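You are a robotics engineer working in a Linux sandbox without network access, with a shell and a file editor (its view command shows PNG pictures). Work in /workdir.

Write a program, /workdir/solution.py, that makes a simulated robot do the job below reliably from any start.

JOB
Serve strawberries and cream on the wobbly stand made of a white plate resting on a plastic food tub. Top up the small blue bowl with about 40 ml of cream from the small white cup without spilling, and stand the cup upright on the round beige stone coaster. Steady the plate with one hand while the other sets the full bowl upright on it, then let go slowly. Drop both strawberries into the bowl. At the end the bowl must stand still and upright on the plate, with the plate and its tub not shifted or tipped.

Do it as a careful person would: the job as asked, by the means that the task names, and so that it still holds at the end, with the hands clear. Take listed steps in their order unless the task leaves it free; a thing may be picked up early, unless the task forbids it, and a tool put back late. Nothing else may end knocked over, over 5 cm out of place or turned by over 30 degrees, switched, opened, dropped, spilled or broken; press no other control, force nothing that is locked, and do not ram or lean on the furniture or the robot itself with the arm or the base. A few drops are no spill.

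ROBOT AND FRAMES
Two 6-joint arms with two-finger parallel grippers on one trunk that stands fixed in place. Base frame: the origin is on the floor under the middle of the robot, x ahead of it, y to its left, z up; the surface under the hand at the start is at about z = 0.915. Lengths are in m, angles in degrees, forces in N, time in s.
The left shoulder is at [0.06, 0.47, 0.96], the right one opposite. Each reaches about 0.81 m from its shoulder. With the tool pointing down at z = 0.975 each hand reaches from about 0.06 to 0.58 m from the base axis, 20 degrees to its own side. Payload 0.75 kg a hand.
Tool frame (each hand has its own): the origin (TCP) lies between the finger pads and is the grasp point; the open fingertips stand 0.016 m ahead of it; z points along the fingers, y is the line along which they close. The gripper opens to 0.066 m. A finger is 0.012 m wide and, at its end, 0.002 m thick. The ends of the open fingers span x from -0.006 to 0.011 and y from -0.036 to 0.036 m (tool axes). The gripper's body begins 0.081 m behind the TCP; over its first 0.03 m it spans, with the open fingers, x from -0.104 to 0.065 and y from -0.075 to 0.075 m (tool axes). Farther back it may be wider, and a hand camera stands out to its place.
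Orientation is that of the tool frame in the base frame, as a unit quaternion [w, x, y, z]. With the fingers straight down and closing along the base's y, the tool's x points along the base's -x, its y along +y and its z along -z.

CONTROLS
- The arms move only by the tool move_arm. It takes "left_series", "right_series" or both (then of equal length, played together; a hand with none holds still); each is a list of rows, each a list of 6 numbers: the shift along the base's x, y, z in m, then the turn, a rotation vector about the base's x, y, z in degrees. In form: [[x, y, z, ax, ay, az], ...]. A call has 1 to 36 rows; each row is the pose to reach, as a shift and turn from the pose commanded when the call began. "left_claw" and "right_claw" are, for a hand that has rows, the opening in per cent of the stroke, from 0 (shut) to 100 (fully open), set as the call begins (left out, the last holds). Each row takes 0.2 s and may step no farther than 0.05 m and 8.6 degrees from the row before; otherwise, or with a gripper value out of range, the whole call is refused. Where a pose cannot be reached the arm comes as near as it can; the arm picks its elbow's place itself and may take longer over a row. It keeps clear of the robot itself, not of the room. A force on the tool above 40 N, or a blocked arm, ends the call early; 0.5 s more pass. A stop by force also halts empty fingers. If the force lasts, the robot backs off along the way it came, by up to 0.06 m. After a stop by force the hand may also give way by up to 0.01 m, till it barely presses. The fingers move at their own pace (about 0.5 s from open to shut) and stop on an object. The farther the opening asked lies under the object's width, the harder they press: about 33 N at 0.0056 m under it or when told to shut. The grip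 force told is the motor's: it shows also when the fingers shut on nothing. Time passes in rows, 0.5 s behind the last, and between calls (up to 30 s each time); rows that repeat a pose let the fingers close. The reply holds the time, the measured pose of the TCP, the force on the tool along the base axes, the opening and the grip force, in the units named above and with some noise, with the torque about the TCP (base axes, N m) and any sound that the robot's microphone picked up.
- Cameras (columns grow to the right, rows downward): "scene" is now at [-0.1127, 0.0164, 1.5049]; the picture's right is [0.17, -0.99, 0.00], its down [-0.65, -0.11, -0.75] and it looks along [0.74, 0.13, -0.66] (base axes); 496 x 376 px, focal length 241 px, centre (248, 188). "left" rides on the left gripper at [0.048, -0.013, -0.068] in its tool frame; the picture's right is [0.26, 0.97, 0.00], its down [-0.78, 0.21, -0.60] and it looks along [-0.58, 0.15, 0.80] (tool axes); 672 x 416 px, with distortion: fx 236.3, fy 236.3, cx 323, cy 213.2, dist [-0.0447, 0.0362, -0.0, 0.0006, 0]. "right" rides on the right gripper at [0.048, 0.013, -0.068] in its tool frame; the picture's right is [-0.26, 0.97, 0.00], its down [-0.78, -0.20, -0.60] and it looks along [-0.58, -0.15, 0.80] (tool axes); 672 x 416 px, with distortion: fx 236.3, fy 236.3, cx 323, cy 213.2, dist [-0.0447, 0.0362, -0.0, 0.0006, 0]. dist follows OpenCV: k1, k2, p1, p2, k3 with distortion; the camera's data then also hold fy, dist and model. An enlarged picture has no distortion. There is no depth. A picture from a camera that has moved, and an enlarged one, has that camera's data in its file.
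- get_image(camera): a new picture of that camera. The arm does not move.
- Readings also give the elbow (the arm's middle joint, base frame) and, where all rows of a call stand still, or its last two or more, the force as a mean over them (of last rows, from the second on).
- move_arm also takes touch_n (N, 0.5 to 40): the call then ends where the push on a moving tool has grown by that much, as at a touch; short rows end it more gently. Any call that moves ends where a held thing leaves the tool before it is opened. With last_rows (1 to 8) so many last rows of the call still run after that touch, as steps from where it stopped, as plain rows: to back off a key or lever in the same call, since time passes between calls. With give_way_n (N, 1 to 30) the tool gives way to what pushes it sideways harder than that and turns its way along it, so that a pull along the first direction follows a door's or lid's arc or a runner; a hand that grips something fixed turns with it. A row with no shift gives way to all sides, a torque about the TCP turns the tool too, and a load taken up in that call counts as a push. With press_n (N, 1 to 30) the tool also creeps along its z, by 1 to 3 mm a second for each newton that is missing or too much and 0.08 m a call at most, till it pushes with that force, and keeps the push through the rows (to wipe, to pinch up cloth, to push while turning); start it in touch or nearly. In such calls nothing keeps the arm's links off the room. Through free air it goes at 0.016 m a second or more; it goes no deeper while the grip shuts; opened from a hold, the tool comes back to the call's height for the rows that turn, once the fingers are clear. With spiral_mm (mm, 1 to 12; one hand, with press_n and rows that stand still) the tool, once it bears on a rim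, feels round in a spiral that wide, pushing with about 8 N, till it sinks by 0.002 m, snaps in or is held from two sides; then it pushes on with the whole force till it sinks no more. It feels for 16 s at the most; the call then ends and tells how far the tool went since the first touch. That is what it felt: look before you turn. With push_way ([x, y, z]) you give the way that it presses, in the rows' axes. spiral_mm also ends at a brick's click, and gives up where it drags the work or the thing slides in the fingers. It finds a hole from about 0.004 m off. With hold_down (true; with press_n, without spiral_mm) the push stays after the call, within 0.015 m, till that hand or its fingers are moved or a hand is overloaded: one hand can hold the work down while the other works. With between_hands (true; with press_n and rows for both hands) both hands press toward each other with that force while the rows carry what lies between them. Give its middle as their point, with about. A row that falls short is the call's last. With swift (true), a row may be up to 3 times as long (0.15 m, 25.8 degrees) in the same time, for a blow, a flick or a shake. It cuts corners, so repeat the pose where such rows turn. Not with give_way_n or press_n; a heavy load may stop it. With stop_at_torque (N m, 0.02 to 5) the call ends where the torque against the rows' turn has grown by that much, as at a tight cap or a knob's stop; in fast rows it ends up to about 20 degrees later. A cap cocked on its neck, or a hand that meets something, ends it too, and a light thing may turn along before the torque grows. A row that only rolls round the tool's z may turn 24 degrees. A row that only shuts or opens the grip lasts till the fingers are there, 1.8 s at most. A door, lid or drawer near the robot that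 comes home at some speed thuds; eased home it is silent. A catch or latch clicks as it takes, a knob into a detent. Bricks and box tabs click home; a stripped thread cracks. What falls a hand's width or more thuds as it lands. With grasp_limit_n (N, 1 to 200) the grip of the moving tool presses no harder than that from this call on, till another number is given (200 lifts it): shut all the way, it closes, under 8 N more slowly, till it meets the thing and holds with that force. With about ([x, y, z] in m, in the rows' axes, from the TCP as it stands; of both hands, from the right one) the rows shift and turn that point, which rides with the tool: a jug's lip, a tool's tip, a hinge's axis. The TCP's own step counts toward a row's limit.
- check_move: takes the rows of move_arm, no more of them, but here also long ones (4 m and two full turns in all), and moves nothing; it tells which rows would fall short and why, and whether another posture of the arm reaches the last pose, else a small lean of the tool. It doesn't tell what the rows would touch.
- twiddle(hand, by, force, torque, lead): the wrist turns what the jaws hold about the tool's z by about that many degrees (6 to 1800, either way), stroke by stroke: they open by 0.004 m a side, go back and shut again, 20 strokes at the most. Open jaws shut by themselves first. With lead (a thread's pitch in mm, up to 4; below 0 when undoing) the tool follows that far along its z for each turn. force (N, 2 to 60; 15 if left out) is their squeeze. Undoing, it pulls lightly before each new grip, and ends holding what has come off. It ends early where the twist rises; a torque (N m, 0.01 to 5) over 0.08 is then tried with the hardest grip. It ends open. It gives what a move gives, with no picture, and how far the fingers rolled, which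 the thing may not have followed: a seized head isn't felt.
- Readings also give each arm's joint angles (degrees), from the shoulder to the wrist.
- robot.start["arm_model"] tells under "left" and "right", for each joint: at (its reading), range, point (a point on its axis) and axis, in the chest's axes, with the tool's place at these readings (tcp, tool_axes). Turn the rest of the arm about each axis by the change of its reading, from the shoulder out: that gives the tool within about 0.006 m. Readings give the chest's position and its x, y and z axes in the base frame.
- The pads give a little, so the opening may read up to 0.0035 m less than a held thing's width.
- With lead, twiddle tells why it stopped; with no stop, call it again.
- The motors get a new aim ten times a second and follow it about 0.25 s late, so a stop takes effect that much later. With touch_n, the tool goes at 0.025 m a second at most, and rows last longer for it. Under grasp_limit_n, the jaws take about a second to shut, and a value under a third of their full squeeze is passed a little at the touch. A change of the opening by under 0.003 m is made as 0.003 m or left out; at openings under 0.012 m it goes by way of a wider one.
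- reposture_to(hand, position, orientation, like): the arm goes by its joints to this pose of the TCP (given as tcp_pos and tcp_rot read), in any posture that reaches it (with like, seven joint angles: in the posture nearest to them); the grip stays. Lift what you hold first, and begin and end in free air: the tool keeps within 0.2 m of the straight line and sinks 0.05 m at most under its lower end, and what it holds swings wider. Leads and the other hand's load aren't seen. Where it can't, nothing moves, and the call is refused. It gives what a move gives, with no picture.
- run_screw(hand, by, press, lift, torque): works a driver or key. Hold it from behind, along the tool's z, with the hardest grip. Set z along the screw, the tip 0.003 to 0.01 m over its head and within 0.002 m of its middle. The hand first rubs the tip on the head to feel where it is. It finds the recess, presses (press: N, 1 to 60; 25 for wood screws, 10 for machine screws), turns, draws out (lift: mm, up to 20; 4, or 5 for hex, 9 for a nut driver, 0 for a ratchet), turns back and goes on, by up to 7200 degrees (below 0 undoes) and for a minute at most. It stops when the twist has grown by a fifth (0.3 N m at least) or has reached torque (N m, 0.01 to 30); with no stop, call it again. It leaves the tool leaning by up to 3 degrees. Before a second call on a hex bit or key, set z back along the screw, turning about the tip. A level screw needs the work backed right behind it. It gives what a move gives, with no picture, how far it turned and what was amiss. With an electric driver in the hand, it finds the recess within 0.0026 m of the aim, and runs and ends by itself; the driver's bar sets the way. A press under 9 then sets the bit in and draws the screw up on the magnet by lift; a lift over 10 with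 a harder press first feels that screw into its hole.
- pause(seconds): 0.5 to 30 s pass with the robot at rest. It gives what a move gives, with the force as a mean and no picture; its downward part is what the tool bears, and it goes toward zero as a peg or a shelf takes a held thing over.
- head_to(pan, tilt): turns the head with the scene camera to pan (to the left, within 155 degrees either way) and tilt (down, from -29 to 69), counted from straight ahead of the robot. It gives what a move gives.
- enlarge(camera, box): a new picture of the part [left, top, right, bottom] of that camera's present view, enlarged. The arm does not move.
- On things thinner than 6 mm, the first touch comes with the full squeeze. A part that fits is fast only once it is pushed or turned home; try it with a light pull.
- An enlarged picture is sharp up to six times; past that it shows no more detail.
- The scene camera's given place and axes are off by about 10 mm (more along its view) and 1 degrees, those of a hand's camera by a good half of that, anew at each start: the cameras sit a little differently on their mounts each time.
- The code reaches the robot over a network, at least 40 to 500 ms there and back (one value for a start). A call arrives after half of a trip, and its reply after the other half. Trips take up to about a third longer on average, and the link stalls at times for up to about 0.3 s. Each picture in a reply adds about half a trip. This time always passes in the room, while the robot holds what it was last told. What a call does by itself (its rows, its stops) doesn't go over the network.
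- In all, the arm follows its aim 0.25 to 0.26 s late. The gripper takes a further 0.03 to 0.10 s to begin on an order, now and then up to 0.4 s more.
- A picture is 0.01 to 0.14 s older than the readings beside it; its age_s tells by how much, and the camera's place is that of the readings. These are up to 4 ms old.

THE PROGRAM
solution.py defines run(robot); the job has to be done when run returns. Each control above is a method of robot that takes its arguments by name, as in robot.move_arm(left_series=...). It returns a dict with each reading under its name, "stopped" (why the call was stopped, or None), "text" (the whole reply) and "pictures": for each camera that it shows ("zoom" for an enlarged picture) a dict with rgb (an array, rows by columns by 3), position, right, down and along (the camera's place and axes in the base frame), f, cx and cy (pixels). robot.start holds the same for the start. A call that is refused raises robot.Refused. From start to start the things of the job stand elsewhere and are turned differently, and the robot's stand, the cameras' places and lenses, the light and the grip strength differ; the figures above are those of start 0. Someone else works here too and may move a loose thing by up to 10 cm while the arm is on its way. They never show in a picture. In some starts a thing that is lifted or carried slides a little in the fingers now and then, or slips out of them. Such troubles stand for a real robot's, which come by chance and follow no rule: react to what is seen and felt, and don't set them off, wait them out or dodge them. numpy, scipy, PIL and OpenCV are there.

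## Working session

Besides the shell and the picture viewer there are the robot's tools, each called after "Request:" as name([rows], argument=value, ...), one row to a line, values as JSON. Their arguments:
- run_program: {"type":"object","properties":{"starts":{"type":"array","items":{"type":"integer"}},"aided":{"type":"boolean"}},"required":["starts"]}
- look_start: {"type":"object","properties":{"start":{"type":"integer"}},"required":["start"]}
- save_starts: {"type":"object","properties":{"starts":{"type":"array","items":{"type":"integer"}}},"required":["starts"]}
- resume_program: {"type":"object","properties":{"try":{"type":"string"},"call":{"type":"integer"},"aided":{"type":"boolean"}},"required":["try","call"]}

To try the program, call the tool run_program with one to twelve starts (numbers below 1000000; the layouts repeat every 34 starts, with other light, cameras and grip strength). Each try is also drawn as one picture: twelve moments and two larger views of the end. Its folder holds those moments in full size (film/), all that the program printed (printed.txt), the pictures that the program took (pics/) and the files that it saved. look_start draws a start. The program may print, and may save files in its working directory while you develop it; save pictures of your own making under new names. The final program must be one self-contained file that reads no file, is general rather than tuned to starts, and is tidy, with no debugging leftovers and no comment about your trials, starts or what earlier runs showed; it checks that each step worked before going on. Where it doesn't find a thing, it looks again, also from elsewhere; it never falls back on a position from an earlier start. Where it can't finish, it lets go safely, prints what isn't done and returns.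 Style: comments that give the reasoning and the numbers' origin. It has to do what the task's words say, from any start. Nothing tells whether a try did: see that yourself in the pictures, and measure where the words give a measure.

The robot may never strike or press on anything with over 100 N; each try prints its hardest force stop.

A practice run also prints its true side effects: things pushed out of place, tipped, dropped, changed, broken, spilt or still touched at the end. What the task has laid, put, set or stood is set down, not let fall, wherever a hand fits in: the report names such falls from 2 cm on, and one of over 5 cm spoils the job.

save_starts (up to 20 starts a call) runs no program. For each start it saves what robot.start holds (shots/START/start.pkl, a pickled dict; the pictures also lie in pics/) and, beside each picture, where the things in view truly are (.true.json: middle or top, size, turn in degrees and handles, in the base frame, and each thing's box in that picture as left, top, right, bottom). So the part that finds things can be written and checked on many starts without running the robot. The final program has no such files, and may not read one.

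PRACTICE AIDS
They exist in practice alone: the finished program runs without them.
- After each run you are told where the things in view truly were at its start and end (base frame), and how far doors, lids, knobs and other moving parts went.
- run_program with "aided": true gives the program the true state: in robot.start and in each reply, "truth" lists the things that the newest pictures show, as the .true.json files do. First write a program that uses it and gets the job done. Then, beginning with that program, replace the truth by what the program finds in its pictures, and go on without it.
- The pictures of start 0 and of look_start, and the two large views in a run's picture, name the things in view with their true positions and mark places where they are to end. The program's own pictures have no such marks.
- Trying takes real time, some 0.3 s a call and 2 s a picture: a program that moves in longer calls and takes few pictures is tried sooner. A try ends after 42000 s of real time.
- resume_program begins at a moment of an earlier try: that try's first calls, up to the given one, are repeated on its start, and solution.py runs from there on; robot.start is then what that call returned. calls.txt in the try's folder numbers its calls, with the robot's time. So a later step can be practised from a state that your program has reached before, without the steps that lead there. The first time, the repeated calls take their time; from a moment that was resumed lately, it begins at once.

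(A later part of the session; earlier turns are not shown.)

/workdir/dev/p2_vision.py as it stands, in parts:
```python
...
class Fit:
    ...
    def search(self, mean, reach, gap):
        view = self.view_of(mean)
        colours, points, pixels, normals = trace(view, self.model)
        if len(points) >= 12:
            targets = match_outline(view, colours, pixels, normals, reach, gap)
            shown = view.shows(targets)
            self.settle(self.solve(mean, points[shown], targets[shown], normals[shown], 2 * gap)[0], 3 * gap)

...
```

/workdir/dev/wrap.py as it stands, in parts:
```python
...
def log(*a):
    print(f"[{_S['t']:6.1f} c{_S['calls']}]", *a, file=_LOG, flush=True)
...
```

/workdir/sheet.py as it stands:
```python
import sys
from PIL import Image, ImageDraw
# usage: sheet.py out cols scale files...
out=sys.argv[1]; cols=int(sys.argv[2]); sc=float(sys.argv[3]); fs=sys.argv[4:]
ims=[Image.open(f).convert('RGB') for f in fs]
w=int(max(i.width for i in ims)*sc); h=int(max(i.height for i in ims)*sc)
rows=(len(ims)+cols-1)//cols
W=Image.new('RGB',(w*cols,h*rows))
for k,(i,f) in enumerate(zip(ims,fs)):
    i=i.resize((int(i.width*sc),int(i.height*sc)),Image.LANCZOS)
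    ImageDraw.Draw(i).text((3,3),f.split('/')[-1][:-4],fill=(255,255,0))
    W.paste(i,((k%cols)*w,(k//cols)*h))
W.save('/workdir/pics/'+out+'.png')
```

```bash
cd /workdir; awk '/== approach right cup/{f=1} f' runs/024_start52/log.txt | grep -vE "locate|seek_|r error|sight_|measure|tuck" | awk 'BEGIN{n=0} /fit_load/{n++; if(n>1) next} !/fit_load/{n=0} {print}' | cut -c1-200 | head -70
```

```text
[  34.8 c29] == approach right cup     (real 118)
[  41.4 c30]     grip r 0.0660 -> 0.066 0.0 tcp [ 287.4 -199.3 1147.7]
[  48.8 c31]     travel r to [ 537.9 -337.3 1012.7] [-53.  46.] q [ 32.  22.  79. -44.  78.  94.] miss [ 1.5  1.3 -0.5] learnt [[0.2, 0.0], [-0.0, 0.0]]
[  48.8 c32]   f013 review_coast sup 0.86 seen 0.82 exp 0.81 score 0.25/0.25 chi 1 d [ 0.2 -0.1  1.6] 
[  48.8 c33]   f014 review_bowl sup 0.93 seen 1.00 exp 1.00 score 0.34/0.34 chi 0 d [ 0.4 -0.1  1.4] 
[  48.8 c34]   f015 review_cup sup 0.78 seen 0.49 exp 0.51 score 0.14/0.07 chi 0 d [ 3.3 -1.8  1.3] 
[  52.7 c36]     line r to [ 552.7 -356.6  987.6] [-53.  46.] miss [0.7 2.  0.2] [ 0.2 -0.2  0.3]
[  56.1 c38]     line r to [ 563.3 -370.4  969.6] [-53.  46.] miss [-1.1  0.1 -0.9] [ 0.  -0.4  0.2]
[  59.2 c40]     line r to [ 576.  -386.9  948. ] [-53.  46.] miss [ 0.2  0.3 -0.2] [ 0.2 -0.1 -0.2]
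[  61.6 c41]     grip r 0.0000 -> 0.059 33.1 tcp [ 576.3 -386.9  947.9]
[  65.3 c43]       truth toothpick cup [ 575. -378.  980.] tilt 1
[  65.3 c43]     line r to [ 576.2 -386.8  992.9] [-53.  46.] miss [ 0.1  0.9 -5.2] [-0.   0.6  0.1]
[  65.3 c44]   f019 fit_load sup 0.96 seen 0.69 exp 0.67 score 0.23/0.23 chi 0 d [ 0.1 -0.3 -1. ] [ 0. -1. -0.]
[  65.3 c44]     load 0.059 slid 0.0 firm True [22.7 -0.3 23.7] foot [ 575.1 -385.7  955.4] axis [ 0.7 -0. ]
[  65.3 c44] == pour  (real 203)
[  65.3 c44]     pick merit -0.28
[  65.3 c44] == carry_to right bowl   (real 204)
[  70.0 c45]       truth toothpick cup [ 560. -333.  943.] tilt 9
[  71.0 c46]       truth toothpick cup [ 560. -328.  940.] tilt 0
[  71.0 c46] == take_stock (real 241)
[  71.9 c47] TROUBLE in check_load the cup is not in the hand
[  83.4 c49]     travel r to [ 209.9 -536.5 1144.6] [-21.  90.] q [-20. -37. 106.  -1. 111.   0.] miss [ 0.8 -1.   1. ] learnt [[0.0, 0.0], [-0.2, 0.0]]
[  83.4 c56] == top_up_bowl (real 315)
[  83.4 c56] == make_room_to_pour (real 315)
[  83.4 c56] == take_cup (real 319)
[  83.4 c56] == introduce right (real 319)
[  83.4 c56]     pick merit -0.19
[  83.4 c56] == approach right cup     (real 323)
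[  96.0 c57]     grip r 0.0660 -> 0.066 0.0 tcp [ 209.9 -537.8 1144. ]
[ 108.8 c59]     travel r to [ 532.8 -285.9 1016.9] [-60.  50.] q [ 38.  31.  63. -39.  92.  98.] miss [-0.1 -0.9 -2.8] learnt [[0.0, 0.2], [-0.2, -0.0]]
[ 108.8 c60]   f026 review_coast sup 0.90 seen 0.82 exp 0.81 score 0.26/0.26 chi 1 d [ 0.2 -0.1  1.8] 
[ 108.8 c61]   f027 review_bowl sup 0.92 seen 1.00 exp 1.00 score 0.34/0.34 chi 1 d [-0.1  0.1  1.8] 
[ 108.8 c62]   f028 review_cup sup 0.96 seen 0.63 exp 0.66 score 0.23/0.05 chi 1 d [ 2.  -1.   1.9] 
[ 114.9 c64]     line r to [ 544.1 -305.4  990.1] [-60.  50.] miss [ 0.7  0.6 -0.3] [0.  0.2 0.1]
[ 118.3 c66]     line r to [ 552.1 -319.3  971. ] [-60.  50.] miss [ 0.7  0.2 -0.9] [ 0.1 -0.3 -0.2]
[ 121.8 c68]     line r to [ 561.7 -336.   948. ] [-60.  50.] miss [0.  1.1 0.5] [-0.1 -0.3 -0. ]
[ 124.1 c69]     grip r 0.0000 -> 0.059 32.9 tcp [ 561.9 -335.   948.4]
[ 127.8 c71]       truth toothpick cup [ 558. -328.  979.] tilt 1
[ 127.8 c71]     line r to [ 561.8 -334.8  993.4] [-60.  50.] miss [-1.   0.4 -5.6] [-0.1  0.6  0.1]
[ 127.8 c72]       truth toothpick cup [ 558. -328.  980.] tilt 1
[ 127.8 c72]   f032 fit_load sup 1.00 seen 0.67 exp 0.68 score 0.24/0.24 chi 0 d [ 0.1 -0.5 -0.7] [ 0.  -0.5 -0. ]
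[ 127.8 c72]     load 0.059 slid 0.0 firm True [20.8 -0.7 26.2] foot [ 559.7 -335.8  955. ] axis [0.6 0.1]
[ 127.8 c72] == pour  (real 507)
[ 127.8 c72]     pick merit -0.33
[ 127.8 c72] == carry_to right bowl   (real 508)
[ 127.8 c72] == vantage right bowl   (real 508)
[ 127.8 c72]     pick merit -0.65
[ 133.7 c73]       truth toothpick cup [ 485. -383.  940.] tilt 180
[ 133.7 c73] SOUND heard: thud
[ 134.6 c74] == take_stock (real 545)
[ 135.5 c75] TROUBLE in check_load the cup is not in the hand
[ 142.1 c76]     travel r to [ 210.8 -535.1 1145.1] [-21.  90.] q [-20. -37. 106.  -0. 111.  -0.] miss [-1.8 -0.7  0.1] learnt [[-0.1, -0.0], [-0.2, 0.0]]
[ 162.0 c109] == top_up_bowl (real 678)
[ 162.0 c109] == make_room_to_pour (real 678)
[ 182.2 c137] == overlook right plate (real 774)
[ 182.2 c137]     pick merit 0.73
[ 183.9 c138]     grip r 0.0660 -> 0.066 0.0 tcp [ 208.  -535.8 1143.3]
[ 190.8 c139]     travel r to [ 324.7 -226.  1149.5] [68. 80.] q [ 43.  -4.  78.   4.  96. -23.] miss [ 0.4 -0.   0.5] learnt [[-0.1, 0.0], [-0.1, 0.0]]
[ 190.8 c140]   f070 review_plate sup 0.94 seen 1.00 exp 1.00 score 0.36/0.36 chi 0 d [-0.  -0.   0.2] 
[ 202.1 c147]     travel r to [ 209.4 -534.8 1144.7] [-21.  90.] q [-20. -37. 106.  -0. 111.  -0.] miss [ 0.2 -0.5 -1.1] learnt [[-0.1, -0.1], [-0.1, -0.1]]
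[ 202.1 c147] == overlook left plate (real 853)
[ 202.1 c147]     pick merit 0.56
[ 203.4 c148]     grip l 0.0660 -> 0.066 0.1 tcp [ 199.2  520.5 1146.6]
[ 212.6 c150]     travel l to [ 264.2    8.1 1120.3] [-45.  70.] q [-70.  20.  54.   8.  89. -23.] miss [-1.1 -1.8  0.2] learnt [[-0.2, 0.9], [-0.5, 0.4]]
[ 212.6 c151]   f076 calibrate sup 1.00 seen 1.00 exp 1.00 score 0.39/0.08 chi 3 d [-8.3 -1.7  1. ] [ 0.2 -0.2 -0.4]
[ 212.6 c152]   f077 review_plate sup 0.94 seen 0.71 exp 0.71 score 0.26/0.26 chi 0 d [ 0.6 -0.3 -0.4] 
[ 212.6 c153]     l error [ 1.7 -9.1  0.3] [-0.1  0.2  0.1  1.4  0.5  1.5] tcp [ 266.4    0.1 1119.3] [-40.  70.]
[ 227.6 c162]     travel l to [ 199.9  511.2 1143.5] [21. 90.] q [ 20. -37. 106.  -0. 111.   0.] miss [-0.6  0.3 -1.7] learnt [[-0.1, 0.9], [-0.5, 0.3]]
[ 227.6 c162] TROUBLE in make_room_to_pour the cup is nowhere to be seen
[ 227.6 c162] == take_stock (real 951)
```

```bash
cd /workdir && awk '/== take_bowl/{f=1} f' runs/024_start59/log.txt | grep -vE "locate|seek_|r error|tuck|File|\^\^|~~" | awk 'BEGIN{n=0} /fit_load/{n++; if(n>1) next} !/fit_load/{n=0} {print}' | cut -c1-180 | sed -n 12,90p
```

```text
[ 222.9 c143]     line r to [ 326.5 -222.6  994.8] [50. 59.] miss [0.  0.7 0.8] [ 0.2 -0.4  0.4]
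[ 222.9 c144]   f061 sight_bowl sup 0.88 seen 0.53 exp 0.53 score 0.15/0.15 chi 0 d [-0.7  1.   0. ] [ 0.1 -0.  -0.  -0.4  0.1  0.4]
[ 225.0 c145]     line r to [ 334.7 -212.7  973.3] [50. 59.] miss [-1.5  1.7 -0.2] [-0.   0.4  0.1]
[ 226.2 c146]     line r to [ 334.7 -212.7  973.3] [50. 59.] miss [1.  0.2 0.8] [-0.1 -0.2 -0.2]
[ 228.0 c147]       truth meal bowl [ 299. -181.  946.] tilt 1
[ 228.0 c147]     grip r 0.0000 -> 0.0051 33.1 tcp [ 335.7 -212.5  974.3]
[ 230.8 c149]       truth meal bowl [ 297. -182.  950.] tilt 2
[ 230.8 c149]     line r to [ 335.6 -212.5  982.3] [50. 59.] miss [-1.1  0.2 -3.7] [-0.7  0.5  0.2]
[ 232.3 c150]       truth meal bowl [ 300. -181.  955.] tilt 1
[ 232.3 c150]     line r to [ 335.6 -212.5  982.3] [50. 59.] miss [1.  0.2 1.1] [ 0.1 -0.2 -0. ]
[ 232.3 c151]   f062 fit_load sup 0.98 seen 0.30 exp 0.31 score 0.11/0.07 chi 3 d [1.1 2.3 1.7] [ 0.9 -0.2 -0.5]
[ 232.3 c151]     load 0.0051 slid 0.0 firm True [30.8 33.6 53.4] foot [ 311.5 -179.6  925.6] axis [ 0.6 -0.8]
[ 234.2 c152]       truth meal bowl [ 285. -191.  954.] tilt 1
[ 234.2 c152]     line r to [ 321.4 -220.3  982.6] [48. 59.] miss [-0.1 -1.9  0.1] [ 0.   0.1 -0.1]
[ 238.6 c153]       truth meal bowl [ 284. -190. 1056.] tilt 1
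[ 238.6 c153]     line r to [ 321.4 -220.3 1087.1] [48. 59.] miss [-0.3  0.6 -2.2] [0.  0.1 0.4]
[ 238.6 c154]   f063 fit_load sup 1.00 seen 0.31 exp 0.30 score 0.11/0.11 chi 0 d [ 0.7  0.4 -0.8] [ 0.3 -0.6 -0.4]
[ 238.6 c154]     load 0.0051 slid 0.0 firm True [30.8 33.6 53.4] foot [ 296.4 -188.1 1026.8] axis [ 0.1 -0. ]
[ 238.6 c154] == set_down right plate   (real 978)
[ 238.6 c154]     pick merit -0.00
[ 238.6 c154] == carry_to right plate   (real 978)
[ 245.0 c155]       truth meal bowl [ 410.  -90. 1058.] tilt 1
[ 245.0 c155]     travel r to [ 447.5 -120.7 1087.1] [48. 59.] q [42.  9. 79.  4. 61.  5.] miss [-0.2  0.3 -0.3] learnt [[-0.1, -0.2], [-0.3, -0.1]]
[ 245.0 c156]   f064 review_plate sup 0.89 seen 0.74 exp 0.74 score 0.26/0.25 chi 0 d [ 0.8  0.3 -0.4] 
[ 245.0 c157]   f065 fit_load sup 0.85 seen 0.35 exp 0.30 score 0.09/0.08 chi 4 d [ 6.8  0.1 -3.3] [-0.8 -2.  -1.1]
[ 245.0 c157]     load 0.0051 slid 19.1 firm False [30.8 33.6 53.4] foot [ 422.8  -88.4 1028.9] axis [ 0.2 -0.2]
[ 245.0 c158]       truth meal bowl [ 411.  -90. 1059.] tilt 1
[ 245.0 c158]   f076 sight_plate sup 1.00 seen 0.21 exp 0.21 score 0.08/0.00 chi 0 d [ 0.1 -0.2 -0. ] [-0.1 -0.1 -0.  -0.3 -0.1 -0. ]
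[ 248.5 c159]       truth meal bowl [ 408.  -88. 1053.] tilt 1
[ 248.5 c159]     line r to [ 447.5 -120.7 1083.1] [48. 59.] miss [-0.8  1.  -0.7] [-0.2 -0.1  0.2]
[ 248.5 c160]   f077 fit_load sup 0.79 seen 0.46 exp 0.30 score 0.10/0.08 chi 11 d [11.3 -0.1 -4.8] [-2.5 -0.3 -0.9]
[ 248.5 c160]     load 0.0051 slid 23.9 firm False [40.9 30.1 79.3] foot [426.4 -85.9 996.5] axis [-3.3  1.5]
[ 248.5 c161]       truth meal bowl [ 408.  -88. 1052.] tilt 1
[ 248.5 c161]   f088 sight_plate sup 1.00 seen 0.24 exp 0.24 score 0.09/0.09 chi 0 d [-0.1 -0.1 -0. ] [-0.  -0.1 -0.   0.1 -0.   0. ]
[ 252.4 c162]       truth meal bowl [ 409.  -93. 1046.] tilt 4
[ 252.4 c162]       truth side plate [411. -90. 988.] tilt 0
[ 252.4 c162]     line r to [ 448.8 -124.7 1075.6] [55. 60.] miss [ 0.1 -0.7 -0.9] [-0.2 -0.   0.2]
[ 253.8 c163]       truth meal bowl [ 409.  -93. 1042.] tilt 5
[ 253.8 c163]     line r to [ 448.8 -124.7 1071.6] [55. 60.] miss [-0.1 -0.5 -1.6] [ 0.   0.4 -0.4]
[ 255.2 c164]       truth meal bowl [ 408.  -93. 1040.] tilt 4
[ 255.2 c164]     line r to [ 448.8 -124.7 1069.6] [55. 60.] miss [-0.2  0.1 -1.8] [-0.1  0.1  0.1]
[ 256.4 c165]       truth meal bowl [ 409.  -93. 1038.] tilt 4
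[ 256.4 c165]     line r to [ 448.8 -124.7 1067.6] [55. 60.] miss [ 0.3 -0.1 -0.7] [-0.3 -0.1 -0.2]
[ 257.6 c166]       truth meal bowl [ 409.  -92. 1039.] tilt 4
[ 257.6 c166]     line r to [ 448.8 -124.7 1065.6] [55. 60.] miss [0.5 0.4 1.6] [-0.  -0.2 -0. ]
[ 259.0 c167]       truth meal bowl [ 409.  -93. 1036.] tilt 4
[ 259.0 c167]     line r to [ 448.8 -124.7 1063.6] [55. 60.] miss [0.5 0.  1.5] [-0.  -0.2 -0.1]
[ 260.4 c168]       truth meal bowl [ 409.  -92. 1033.] tilt 4
[ 260.4 c168]     line r to [ 448.8 -124.7 1061.6] [55. 60.] miss [ 0.6 -0.1  0.1] [ 0.1 -0.3 -0.1]
[ 261.8 c169]       truth meal bowl [ 408.  -94. 1030.] tilt 4
[ 261.8 c169]     line r to [ 448.8 -124.7 1059.6] [55. 60.] miss [-0.3 -1.4 -1.7] [-0.2  0.1 -0.1]
[ 263.0 c170]       truth meal bowl [ 409.  -92. 1029.] tilt 4
[ 263.0 c170]     line r to [ 448.8 -124.7 1057.6] [55. 60.] miss [0.1 0.2 0.1] [-0.1 -0.1  0.1]
[ 264.4 c171]       truth meal bowl [ 409.  -92. 1027.] tilt 4
[ 264.4 c171]     line r to [ 448.8 -124.7 1055.6] [55. 60.] miss [-0.1  0.2  0.2] [-0.2 -0.1  0. ]
[ 265.8 c172]       truth meal bowl [ 410.  -93. 1025.] tilt 4
[ 265.8 c172]     line r to [ 448.8 -124.7 1053.6] [55. 60.] miss [ 0.9 -0.7 -0.2] [-0.1 -0.1  0.3]
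[ 265.8 c172] TROUBLE in set_down the bowl finds no support
[ 265.8 c172] == take_stock (real 1089)
[ 266.6 c173]       truth meal bowl [ 409.  -93. 1025.] tilt 4
[ 266.6 c174]   f089 fit_load sup 0.94 seen 0.51 exp 0.44 score 0.16/0.11 chi 1 d [-0.2  0.5 -3.8] [ 0.2  2.3 -0.5]
[ 266.6 c174]     load 0.0051 slid 27.3 firm False [37.8 30.2 84.4] foot [427.7 -86.2 966.2] axis [-1.6 -1.5]
[ 269.8 c175]       truth meal bowl [ 410.  -88. 1082.] tilt 1
[ 269.8 c175]       truth food tub [411. -90. 945.] tilt 0
[ 269.8 c175]     line r to [ 447.5 -120.7 1114.4] [48. 59.] miss [ 0.7  0.1 -1.8] [-0.1  0.2 -0.6]
[ 269.8 c175] == put_aside right (real 1106)
[ 269.8 c175] == set_down right    (real 1106)
[ 269.8 c175]     pick merit -0.13
[ 272.3 c176]       truth meal bowl [ 409.  -89. 1084.] tilt 5
[ 272.3 c176]     line r to [ 448.2 -120.6 1112.6] [54. 62.] miss [0.7 0.1 0.2] [ 0.2 -0.5  0.3]
[ 277.3 c177]       truth meal bowl [ 280. -169. 1168.] tilt 2
[ 282.3 c178]       truth meal bowl [ 283. -194. 1018.] tilt 2
[ 282.3 c178]     travel r to [ 321.7 -225.1 1046.6] [56. 62.] q [ 41. -19. 117.   8.  55.   1.] miss [ 0.4 -1.1  0.8] learnt [[-0.2, -0.5], [-0.3, -0.3]]
[ 282.3 c179]   f090 fit_load sup 0.88 seen 0.51 exp 0.51 score 0.14/0.14 chi 0 d [0.  0.1 0.4] [-0.3  0.8  0.2]
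[ 282.3 c179] Traceback (most recent call last):
    _run(_Robot(robot))
    if not job.attempt(step):
    self.take_stock()
    r = old(self, *a, **k)
```

```bash
cd /workdir && cat > dev/t38.py <<'EOF'
import re,glob,sys
rows=[]
for f in sorted(glob.glob('runs/0[12]*_start*/log.txt')):
    if int(f[5:8])<15: continue
    L=open(f).read().split('\n'); cur=None
    for i,l in enumerate(L):
        m=re.search(r'== approach (\w+) (\w+)',l)
        if m: what=m[2]
        m=re.search(r'\[ *([\d.]+) c\d+\] +grip \w 0.0000 -> (\S+) (\S+)',l)
        if m and what in('cup','bowl') and float(m[3])>12:
            p=[re.search(r'\] \[ *(\S+) +(\S+)\] miss',x) for x in L[max(i-8,0):i]]; p=[x for x in p if x]
            cur=dict(run=f[5:-8],what=what,t=float(m[1]),op=float(m[2]),F=float(m[3]),pitch=p[-1][2] if p else '?',ops=[],ev='',slid=0,end=0); rows.append(cur)
        if cur:
            t=re.match(r'\[ *([\d.]+)',l)
            m=re.search(r'load (0\.\d+)( slid (\S+))?',l)
            if m: cur['ops'].append(float(m[1])); cur['slid']=max(cur['slid'],float(m[3] or 0))
            if 'left the tool' in l or 'not in the hand' in l: cur['ev']='LOST'; cur['end']=float(t[1]); cur=None
            elif 'has slid' in l: cur['ev']='SLID'; cur['end']=float(t[1]); cur=None
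            elif re.search(r'grip r 0.0[0-9]*[1-9]',l) : cur['end']=float(t[1]); cur=None
for w in('cup','bowl'):
    R=[r for r in rows if r['what']==w]; print(w,len(R))
    print(' ok openings:',' '.join(f"{r['op']*1000:.1f}" for r in sorted(R,key=lambda r:r['op']) if not r['ev']))
    print(' forces',sorted(set(round(r['F']) for r in R)))
    for r in R:
        if r['ev']: print('  ',r['run'],r['ev'],r['op'],r['F'],'pitch',r['pitch'],'after',round(r['end']-r['t'],1),r['ops'][-3:],r['slid'])
EOF
python3 dev/t38.py; grep -n "left the tool" -B3 -A12 runs/024_start52/calls.txt | cut -c1-220 | head -20
```

```text
cup 112
 ok openings: 3.7 3.7 3.7 3.8 3.8 3.8 3.8 3.8 3.9 3.9 3.9 3.9 4.0 4.0 54.8 54.8 54.9 54.9 54.9 55.0 55.0 55.0 55.1 55.1 55.1 55.1 55.2 55.3 55.3 55.3 55.3 55.3 55.4 55.4 55.4 55.4 55.4 55.4 55.4 55.4 55.5 55.5 55.7 55.7 55.8 55.8 55.9 55.9 56.0 56.1 56.1 56.3 56.3 56.4 56.5 56.5 56.6 56.6 56.6 56.6 56.6 56.6 56.7 56.7 56.8 56.8 56.8 56.9 56.9 56.9 57.0 57.0 57.0 57.1 57.1 57.1 57.2 57.2 57.2 57.3 57.4 57.5 57.6 57.6 57.6 57.6 57.6 57.7 57.7 58.0 58.0 58.0 58.0 58.1 58.3 58.5 58.5 58.5 58.5 58.8 58.9 59.0
 forces [12, 13, 28, 29, 30, 31, 32, 33, 34]
   017_start7 LOST 0.0558 33.1 pitch 46. after 63.0 [0.0513, 0.0513, 0.0513] 0
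   018_start42 LOST 0.0566 32.9 pitch 46. after 8.8 [0.0566, 0.0562] 0.6
   020_start2 SLID 0.0534 33.3 pitch 42. after 7.6 [0.0534] 13.9
   020_start33 SLID 0.0528 33.0 pitch 39. after 7.6 [0.0528] 13.9
   020_start6 SLID 0.054 33.0 pitch 50. after 8.4 [0.054] 13.6
   023_start7 SLID 0.0541 32.8 pitch 46. after 3.1 [] 0
   023_start7 SLID 0.0547 32.9 pitch 46. after 3.5 [] 0
   023_start7 SLID 0.0564 33.1 pitch 46. after 3.5 [] 0
   024_start52 LOST 0.059 33.1 pitch 46. after 8.4 [0.059] 0
   024_start52 LOST 0.059 32.9 pitch 50. after 9.6 [0.059] 0
bowl 94
 ok openings: 2.2 2.3 2.3 2.3 2.4 2.4 2.4 2.4 2.4 2.4 2.4 2.5 2.5 2.5 2.5 2.7 2.7 2.7 2.9 2.9 3.1 3.1 3.2 3.2 3.5 3.6 3.6 3.6 3.9 4.0 4.0 4.0 4.0 4.0 4.1 4.1 4.2 4.3 4.3 4.3 4.3 4.4 4.4 4.4 4.5 4.5 4.6 4.8 4.9 5.0 5.1 5.1 5.1 5.2 5.2 5.3 5.3 5.3 5.3 5.3 5.3 5.3 5.3 5.3 5.3 5.3 5.3 5.3 5.4 5.4 5.4 5.5 5.5 5.5 5.5 5.6 5.6 5.6 5.6 5.6 5.6 5.6 5.6 5.6 5.6
 forces [28, 29, 30, 31, 32, 33, 34]
   016_start30 LOST 0.0053 32.5 pitch 59. after 7.5 [0.0053, 0.0053] 0
   020_start3 SLID 0.0023 33.4 pitch 59. after 5.8 [0.0023] 8.4
   020_start33 SLID 0.0044 33.4 pitch 59. after 4.6 [0.0044] 8.4
   020_start9 SLID 0.0024 33.4 pitch 59. after 5.5 [0.0024] 9.5
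   022_start13 SLID 0.0056 30.8 pitch 59. after 4.7 [] 0
   022_start3 SLID 0.0023 33.1 pitch 76. after 13.2 [] 0
   023_start3 SLID 0.0023 33.1 pitch 76. after 12.8 [] 0
   023_start8 SLID 0.0025 33.5 pitch 69. after 1.0 [] 0
   024_start25 SLID 0.0056 33.5 pitch 59. after 3.0 [] 0
```

```bash
cd /workdir && ls runs/024_start59/ | grep -E "f0(6[1-5]|7[67]|89)" ; python3 sheet.py s59 2 1 runs/024_start59/f063_* runs/024_start59/f065_* runs/024_start59/f077_* runs/024_start59/f089_*; grep -E "f0(6[5-9]|7[0-9]|8[0-9]) fit_load" runs/024_start59/log.txt | cut -c14-140
```

```text
f061_sight_bowl.jpg
f062_fit_load.jpg
f063_fit_load.jpg
f064_review_plate.jpg
f065_fit_load.jpg
f076_sight_plate.jpg
f077_fit_load.jpg
f089_fit_load.jpg
   f065 fit_load sup 0.85 seen 0.35 exp 0.30 score 0.09/0.08 chi 4 d [ 6.8  0.1 -3.3] [-0.8 -2.  -1.1]
   f066 fit_load sup 0.90 seen 0.30 exp 0.19 score 0.06/0.04 chi 3 d [ 1.  -1.8 -2. ] [ 0.8  4.9 -1. ]
   f067 fit_load sup 0.76 seen 0.36 exp 0.29 score 0.07/0.05 chi 12 d [ -4.1  -2.4 -11.3] [-0.5 -4.  -0. ]
   f068 fit_load sup 0.85 seen 0.35 exp 0.30 score 0.09/0.08 chi 4 d [ 6.8  0.1 -3.3] [-0.8 -2.  -1.1]
   f069 fit_load sup 0.93 seen 0.32 exp 0.30 score 0.10/0.06 chi 7 d [ 3.5 -0.3 -2.6] [ -0.6 -14.1  -0.7]
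   f070 fit_load sup 0.72 seen 0.60 exp 0.34 score 0.11/0.07 chi 11 d [11.7 -1.  -2.2] [-2.5 -3.7 -1. ]
   f071 fit_load sup 0.91 seen 0.35 exp 0.24 score 0.08/0.04 chi 9 d [ 1.8 -3.7 -3.5] [ 1.4  6.7 -1.6]
   f072 fit_load sup 0.89 seen 0.39 exp 0.33 score 0.09/0.05 chi 7 d [-2.5 -1.5 -8.6] [ 0.8  3.2 -0.9]
   f073 fit_load sup 0.71 seen 0.50 exp 0.35 score 0.12/0.04 chi 17 d [ -8.7  -1.3 -11.7] [-2.7  1.1  1.8]
   f074 fit_load sup 0.73 seen 0.54 exp 0.39 score 0.14/0.07 chi 24 d [ -7.4  -1.2 -14.7] [ -2.8 -12.9   1.2]
   f075 fit_load sup 0.76 seen 0.56 exp 0.42 score 0.11/0.07 chi 20 d [14.8 -1.  -4.9] [-3.4 -5.7 -1.4]
   f077 fit_load sup 0.79 seen 0.46 exp 0.30 score 0.10/0.08 chi 11 d [11.3 -0.1 -4.8] [-2.5 -0.3 -0.9]
   f078 fit_load sup 0.96 seen 0.23 exp 0.19 score 0.06/0.04 chi 3 d [ 1.3 -1.5 -1.2] [ 1.3  3.9 -1.5]
   f079 fit_load sup 0.92 seen 0.38 exp 0.29 score 0.09/0.03 chi 14 d [ -3.6  -2.8 -11.6] [-1.5 -3.   0.7]
   f080 fit_load sup 0.79 seen 0.46 exp 0.30 score 0.10/0.08 chi 11 d [11.3 -0.1 -4.8] [-2.5 -0.3 -0.9]
   f081 fit_load sup 0.89 seen 0.34 exp 0.30 score 0.10/0.05 chi 10 d [ 5.9  0.2 -3.5] [ -0.8 -15.5  -1.2]
   f082 fit_load sup 0.72 seen 0.56 exp 0.34 score 0.11/0.07 chi 12 d [11.5 -1.  -1.6] [-3.  -4.8 -0.8]
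   f083 fit_load sup 0.96 seen 0.35 exp 0.24 score 0.09/0.03 chi 9 d [ 1.6 -3.5 -3.6] [ 1.5  7.3 -1.6]
   f084 fit_load sup 0.86 seen 0.38 exp 0.33 score 0.09/0.05 chi 5 d [-1.5 -1.9 -7.3] [ 0.1  1.7 -0.4]
   f085 fit_load sup 0.82 seen 0.45 exp 0.35 score 0.10/0.05 chi 17 d [ -5.3  -1.9 -14.4] [-1.4 -2.7  0.3]
   f086 fit_load sup 0.82 seen 0.52 exp 0.39 score 0.14/0.06 chi 23 d [ -6.6  -0.7 -14.5] [ -2.9 -13.2   1.1]
   f087 fit_load sup 0.75 seen 0.57 exp 0.42 score 0.10/0.05 chi 18 d [14.  -1.8 -2.1] [-2.9 -7.  -0.9]
   f089 fit_load sup 0.94 seen 0.51 exp 0.44 score 0.16/0.11 chi 1 d [-0.2  0.5 -3.8] [ 0.2  2.3 -0.5]
```

View /workdir/pics/s59.png

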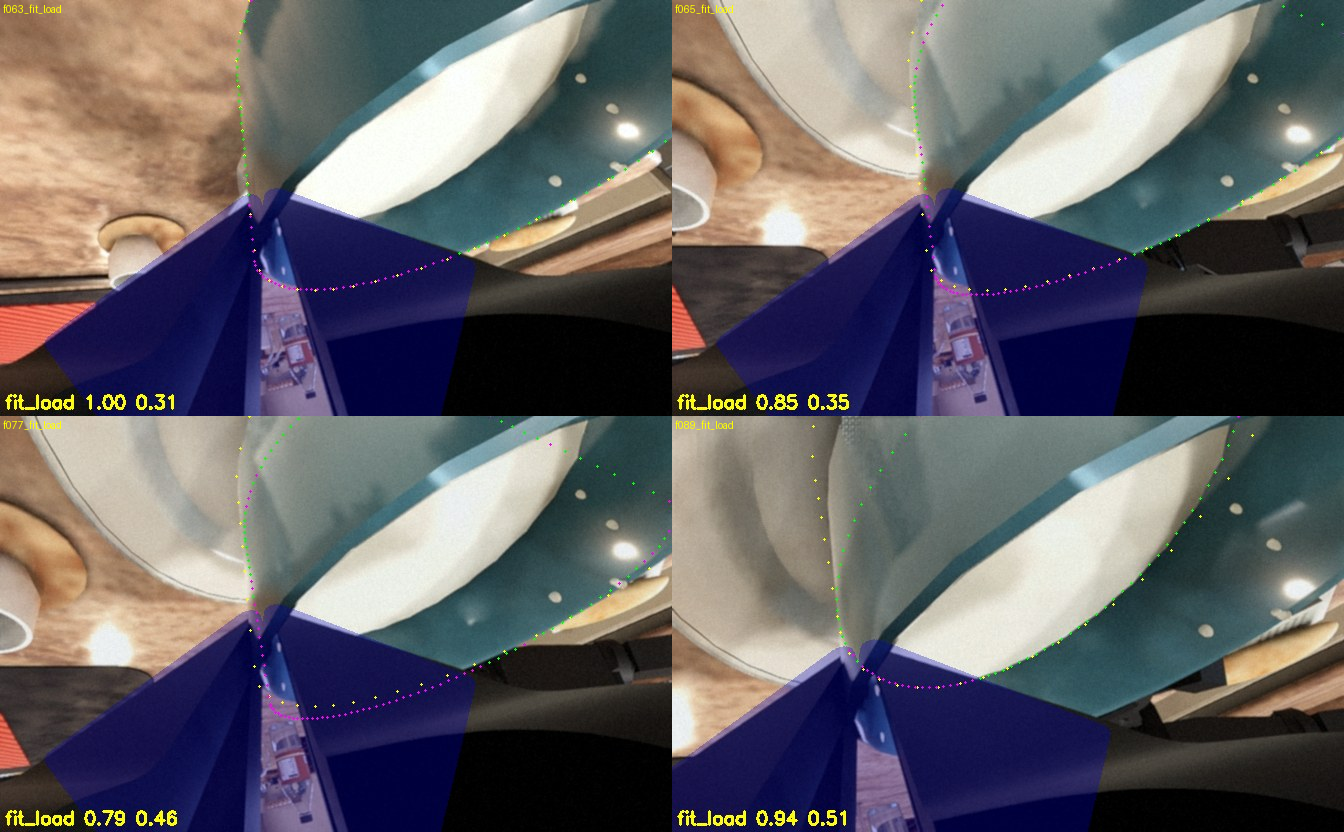

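```bash
cd /workdir && ls dev && wc -l dev/p*.py && cat dev/build.sh
```

```text
build.sh
c1.py
dbg.py
f1.py
f2.py
f3.py
f4.py
inject.py
kin0.py
l1.py
l2.py
l3.py
l4.out
l4.pkl
l4.py
l5.py
l6.py
lay.py
ld.py
loadcases.pkl
m1.py
m2.pkl
m2.py
m3.py
m4.py
m5.py
m6.py
old
p1_geom.py
p2_vision.py
p3_robot.py
p4_map.py
p5_job.py
t1.py
t2.py
t3.py
t30.py
t31.py
t32.py
t33.py
t34.py
t35.py
t36.py
t37.py
t38.py
t4.py
t5.py
v1.py
v10.py
v2.py
v3.py
v4.py
v5.py
v6.py
v7.py
v8.py
v9.py
vis0.py
wrap.py
x_play.py
x_pour.py
x_pour2.py
xb.sh
  244 dev/p1_geom.py
  476 dev/p2_vision.py
  388 dev/p3_robot.py
  195 dev/p4_map.py
  742 dev/p5_job.py
 2045 total
#!/bin/bash
# build.sh [final|inject]
cd /workdir/dev
if [ "$1" = final ]; then cat p[1-5]_*.py > ../solution.py; elif [ "$1" = inject ]; then cat p[1-5]_*.py wrap.py inject.py > ../solution.py; else cat p[1-5]_*.py wrap.py > ../solution.py; fi
python3 -m py_compile ../solution.py && wc -l ../solution.py; rm -rf ../__pycache__
```

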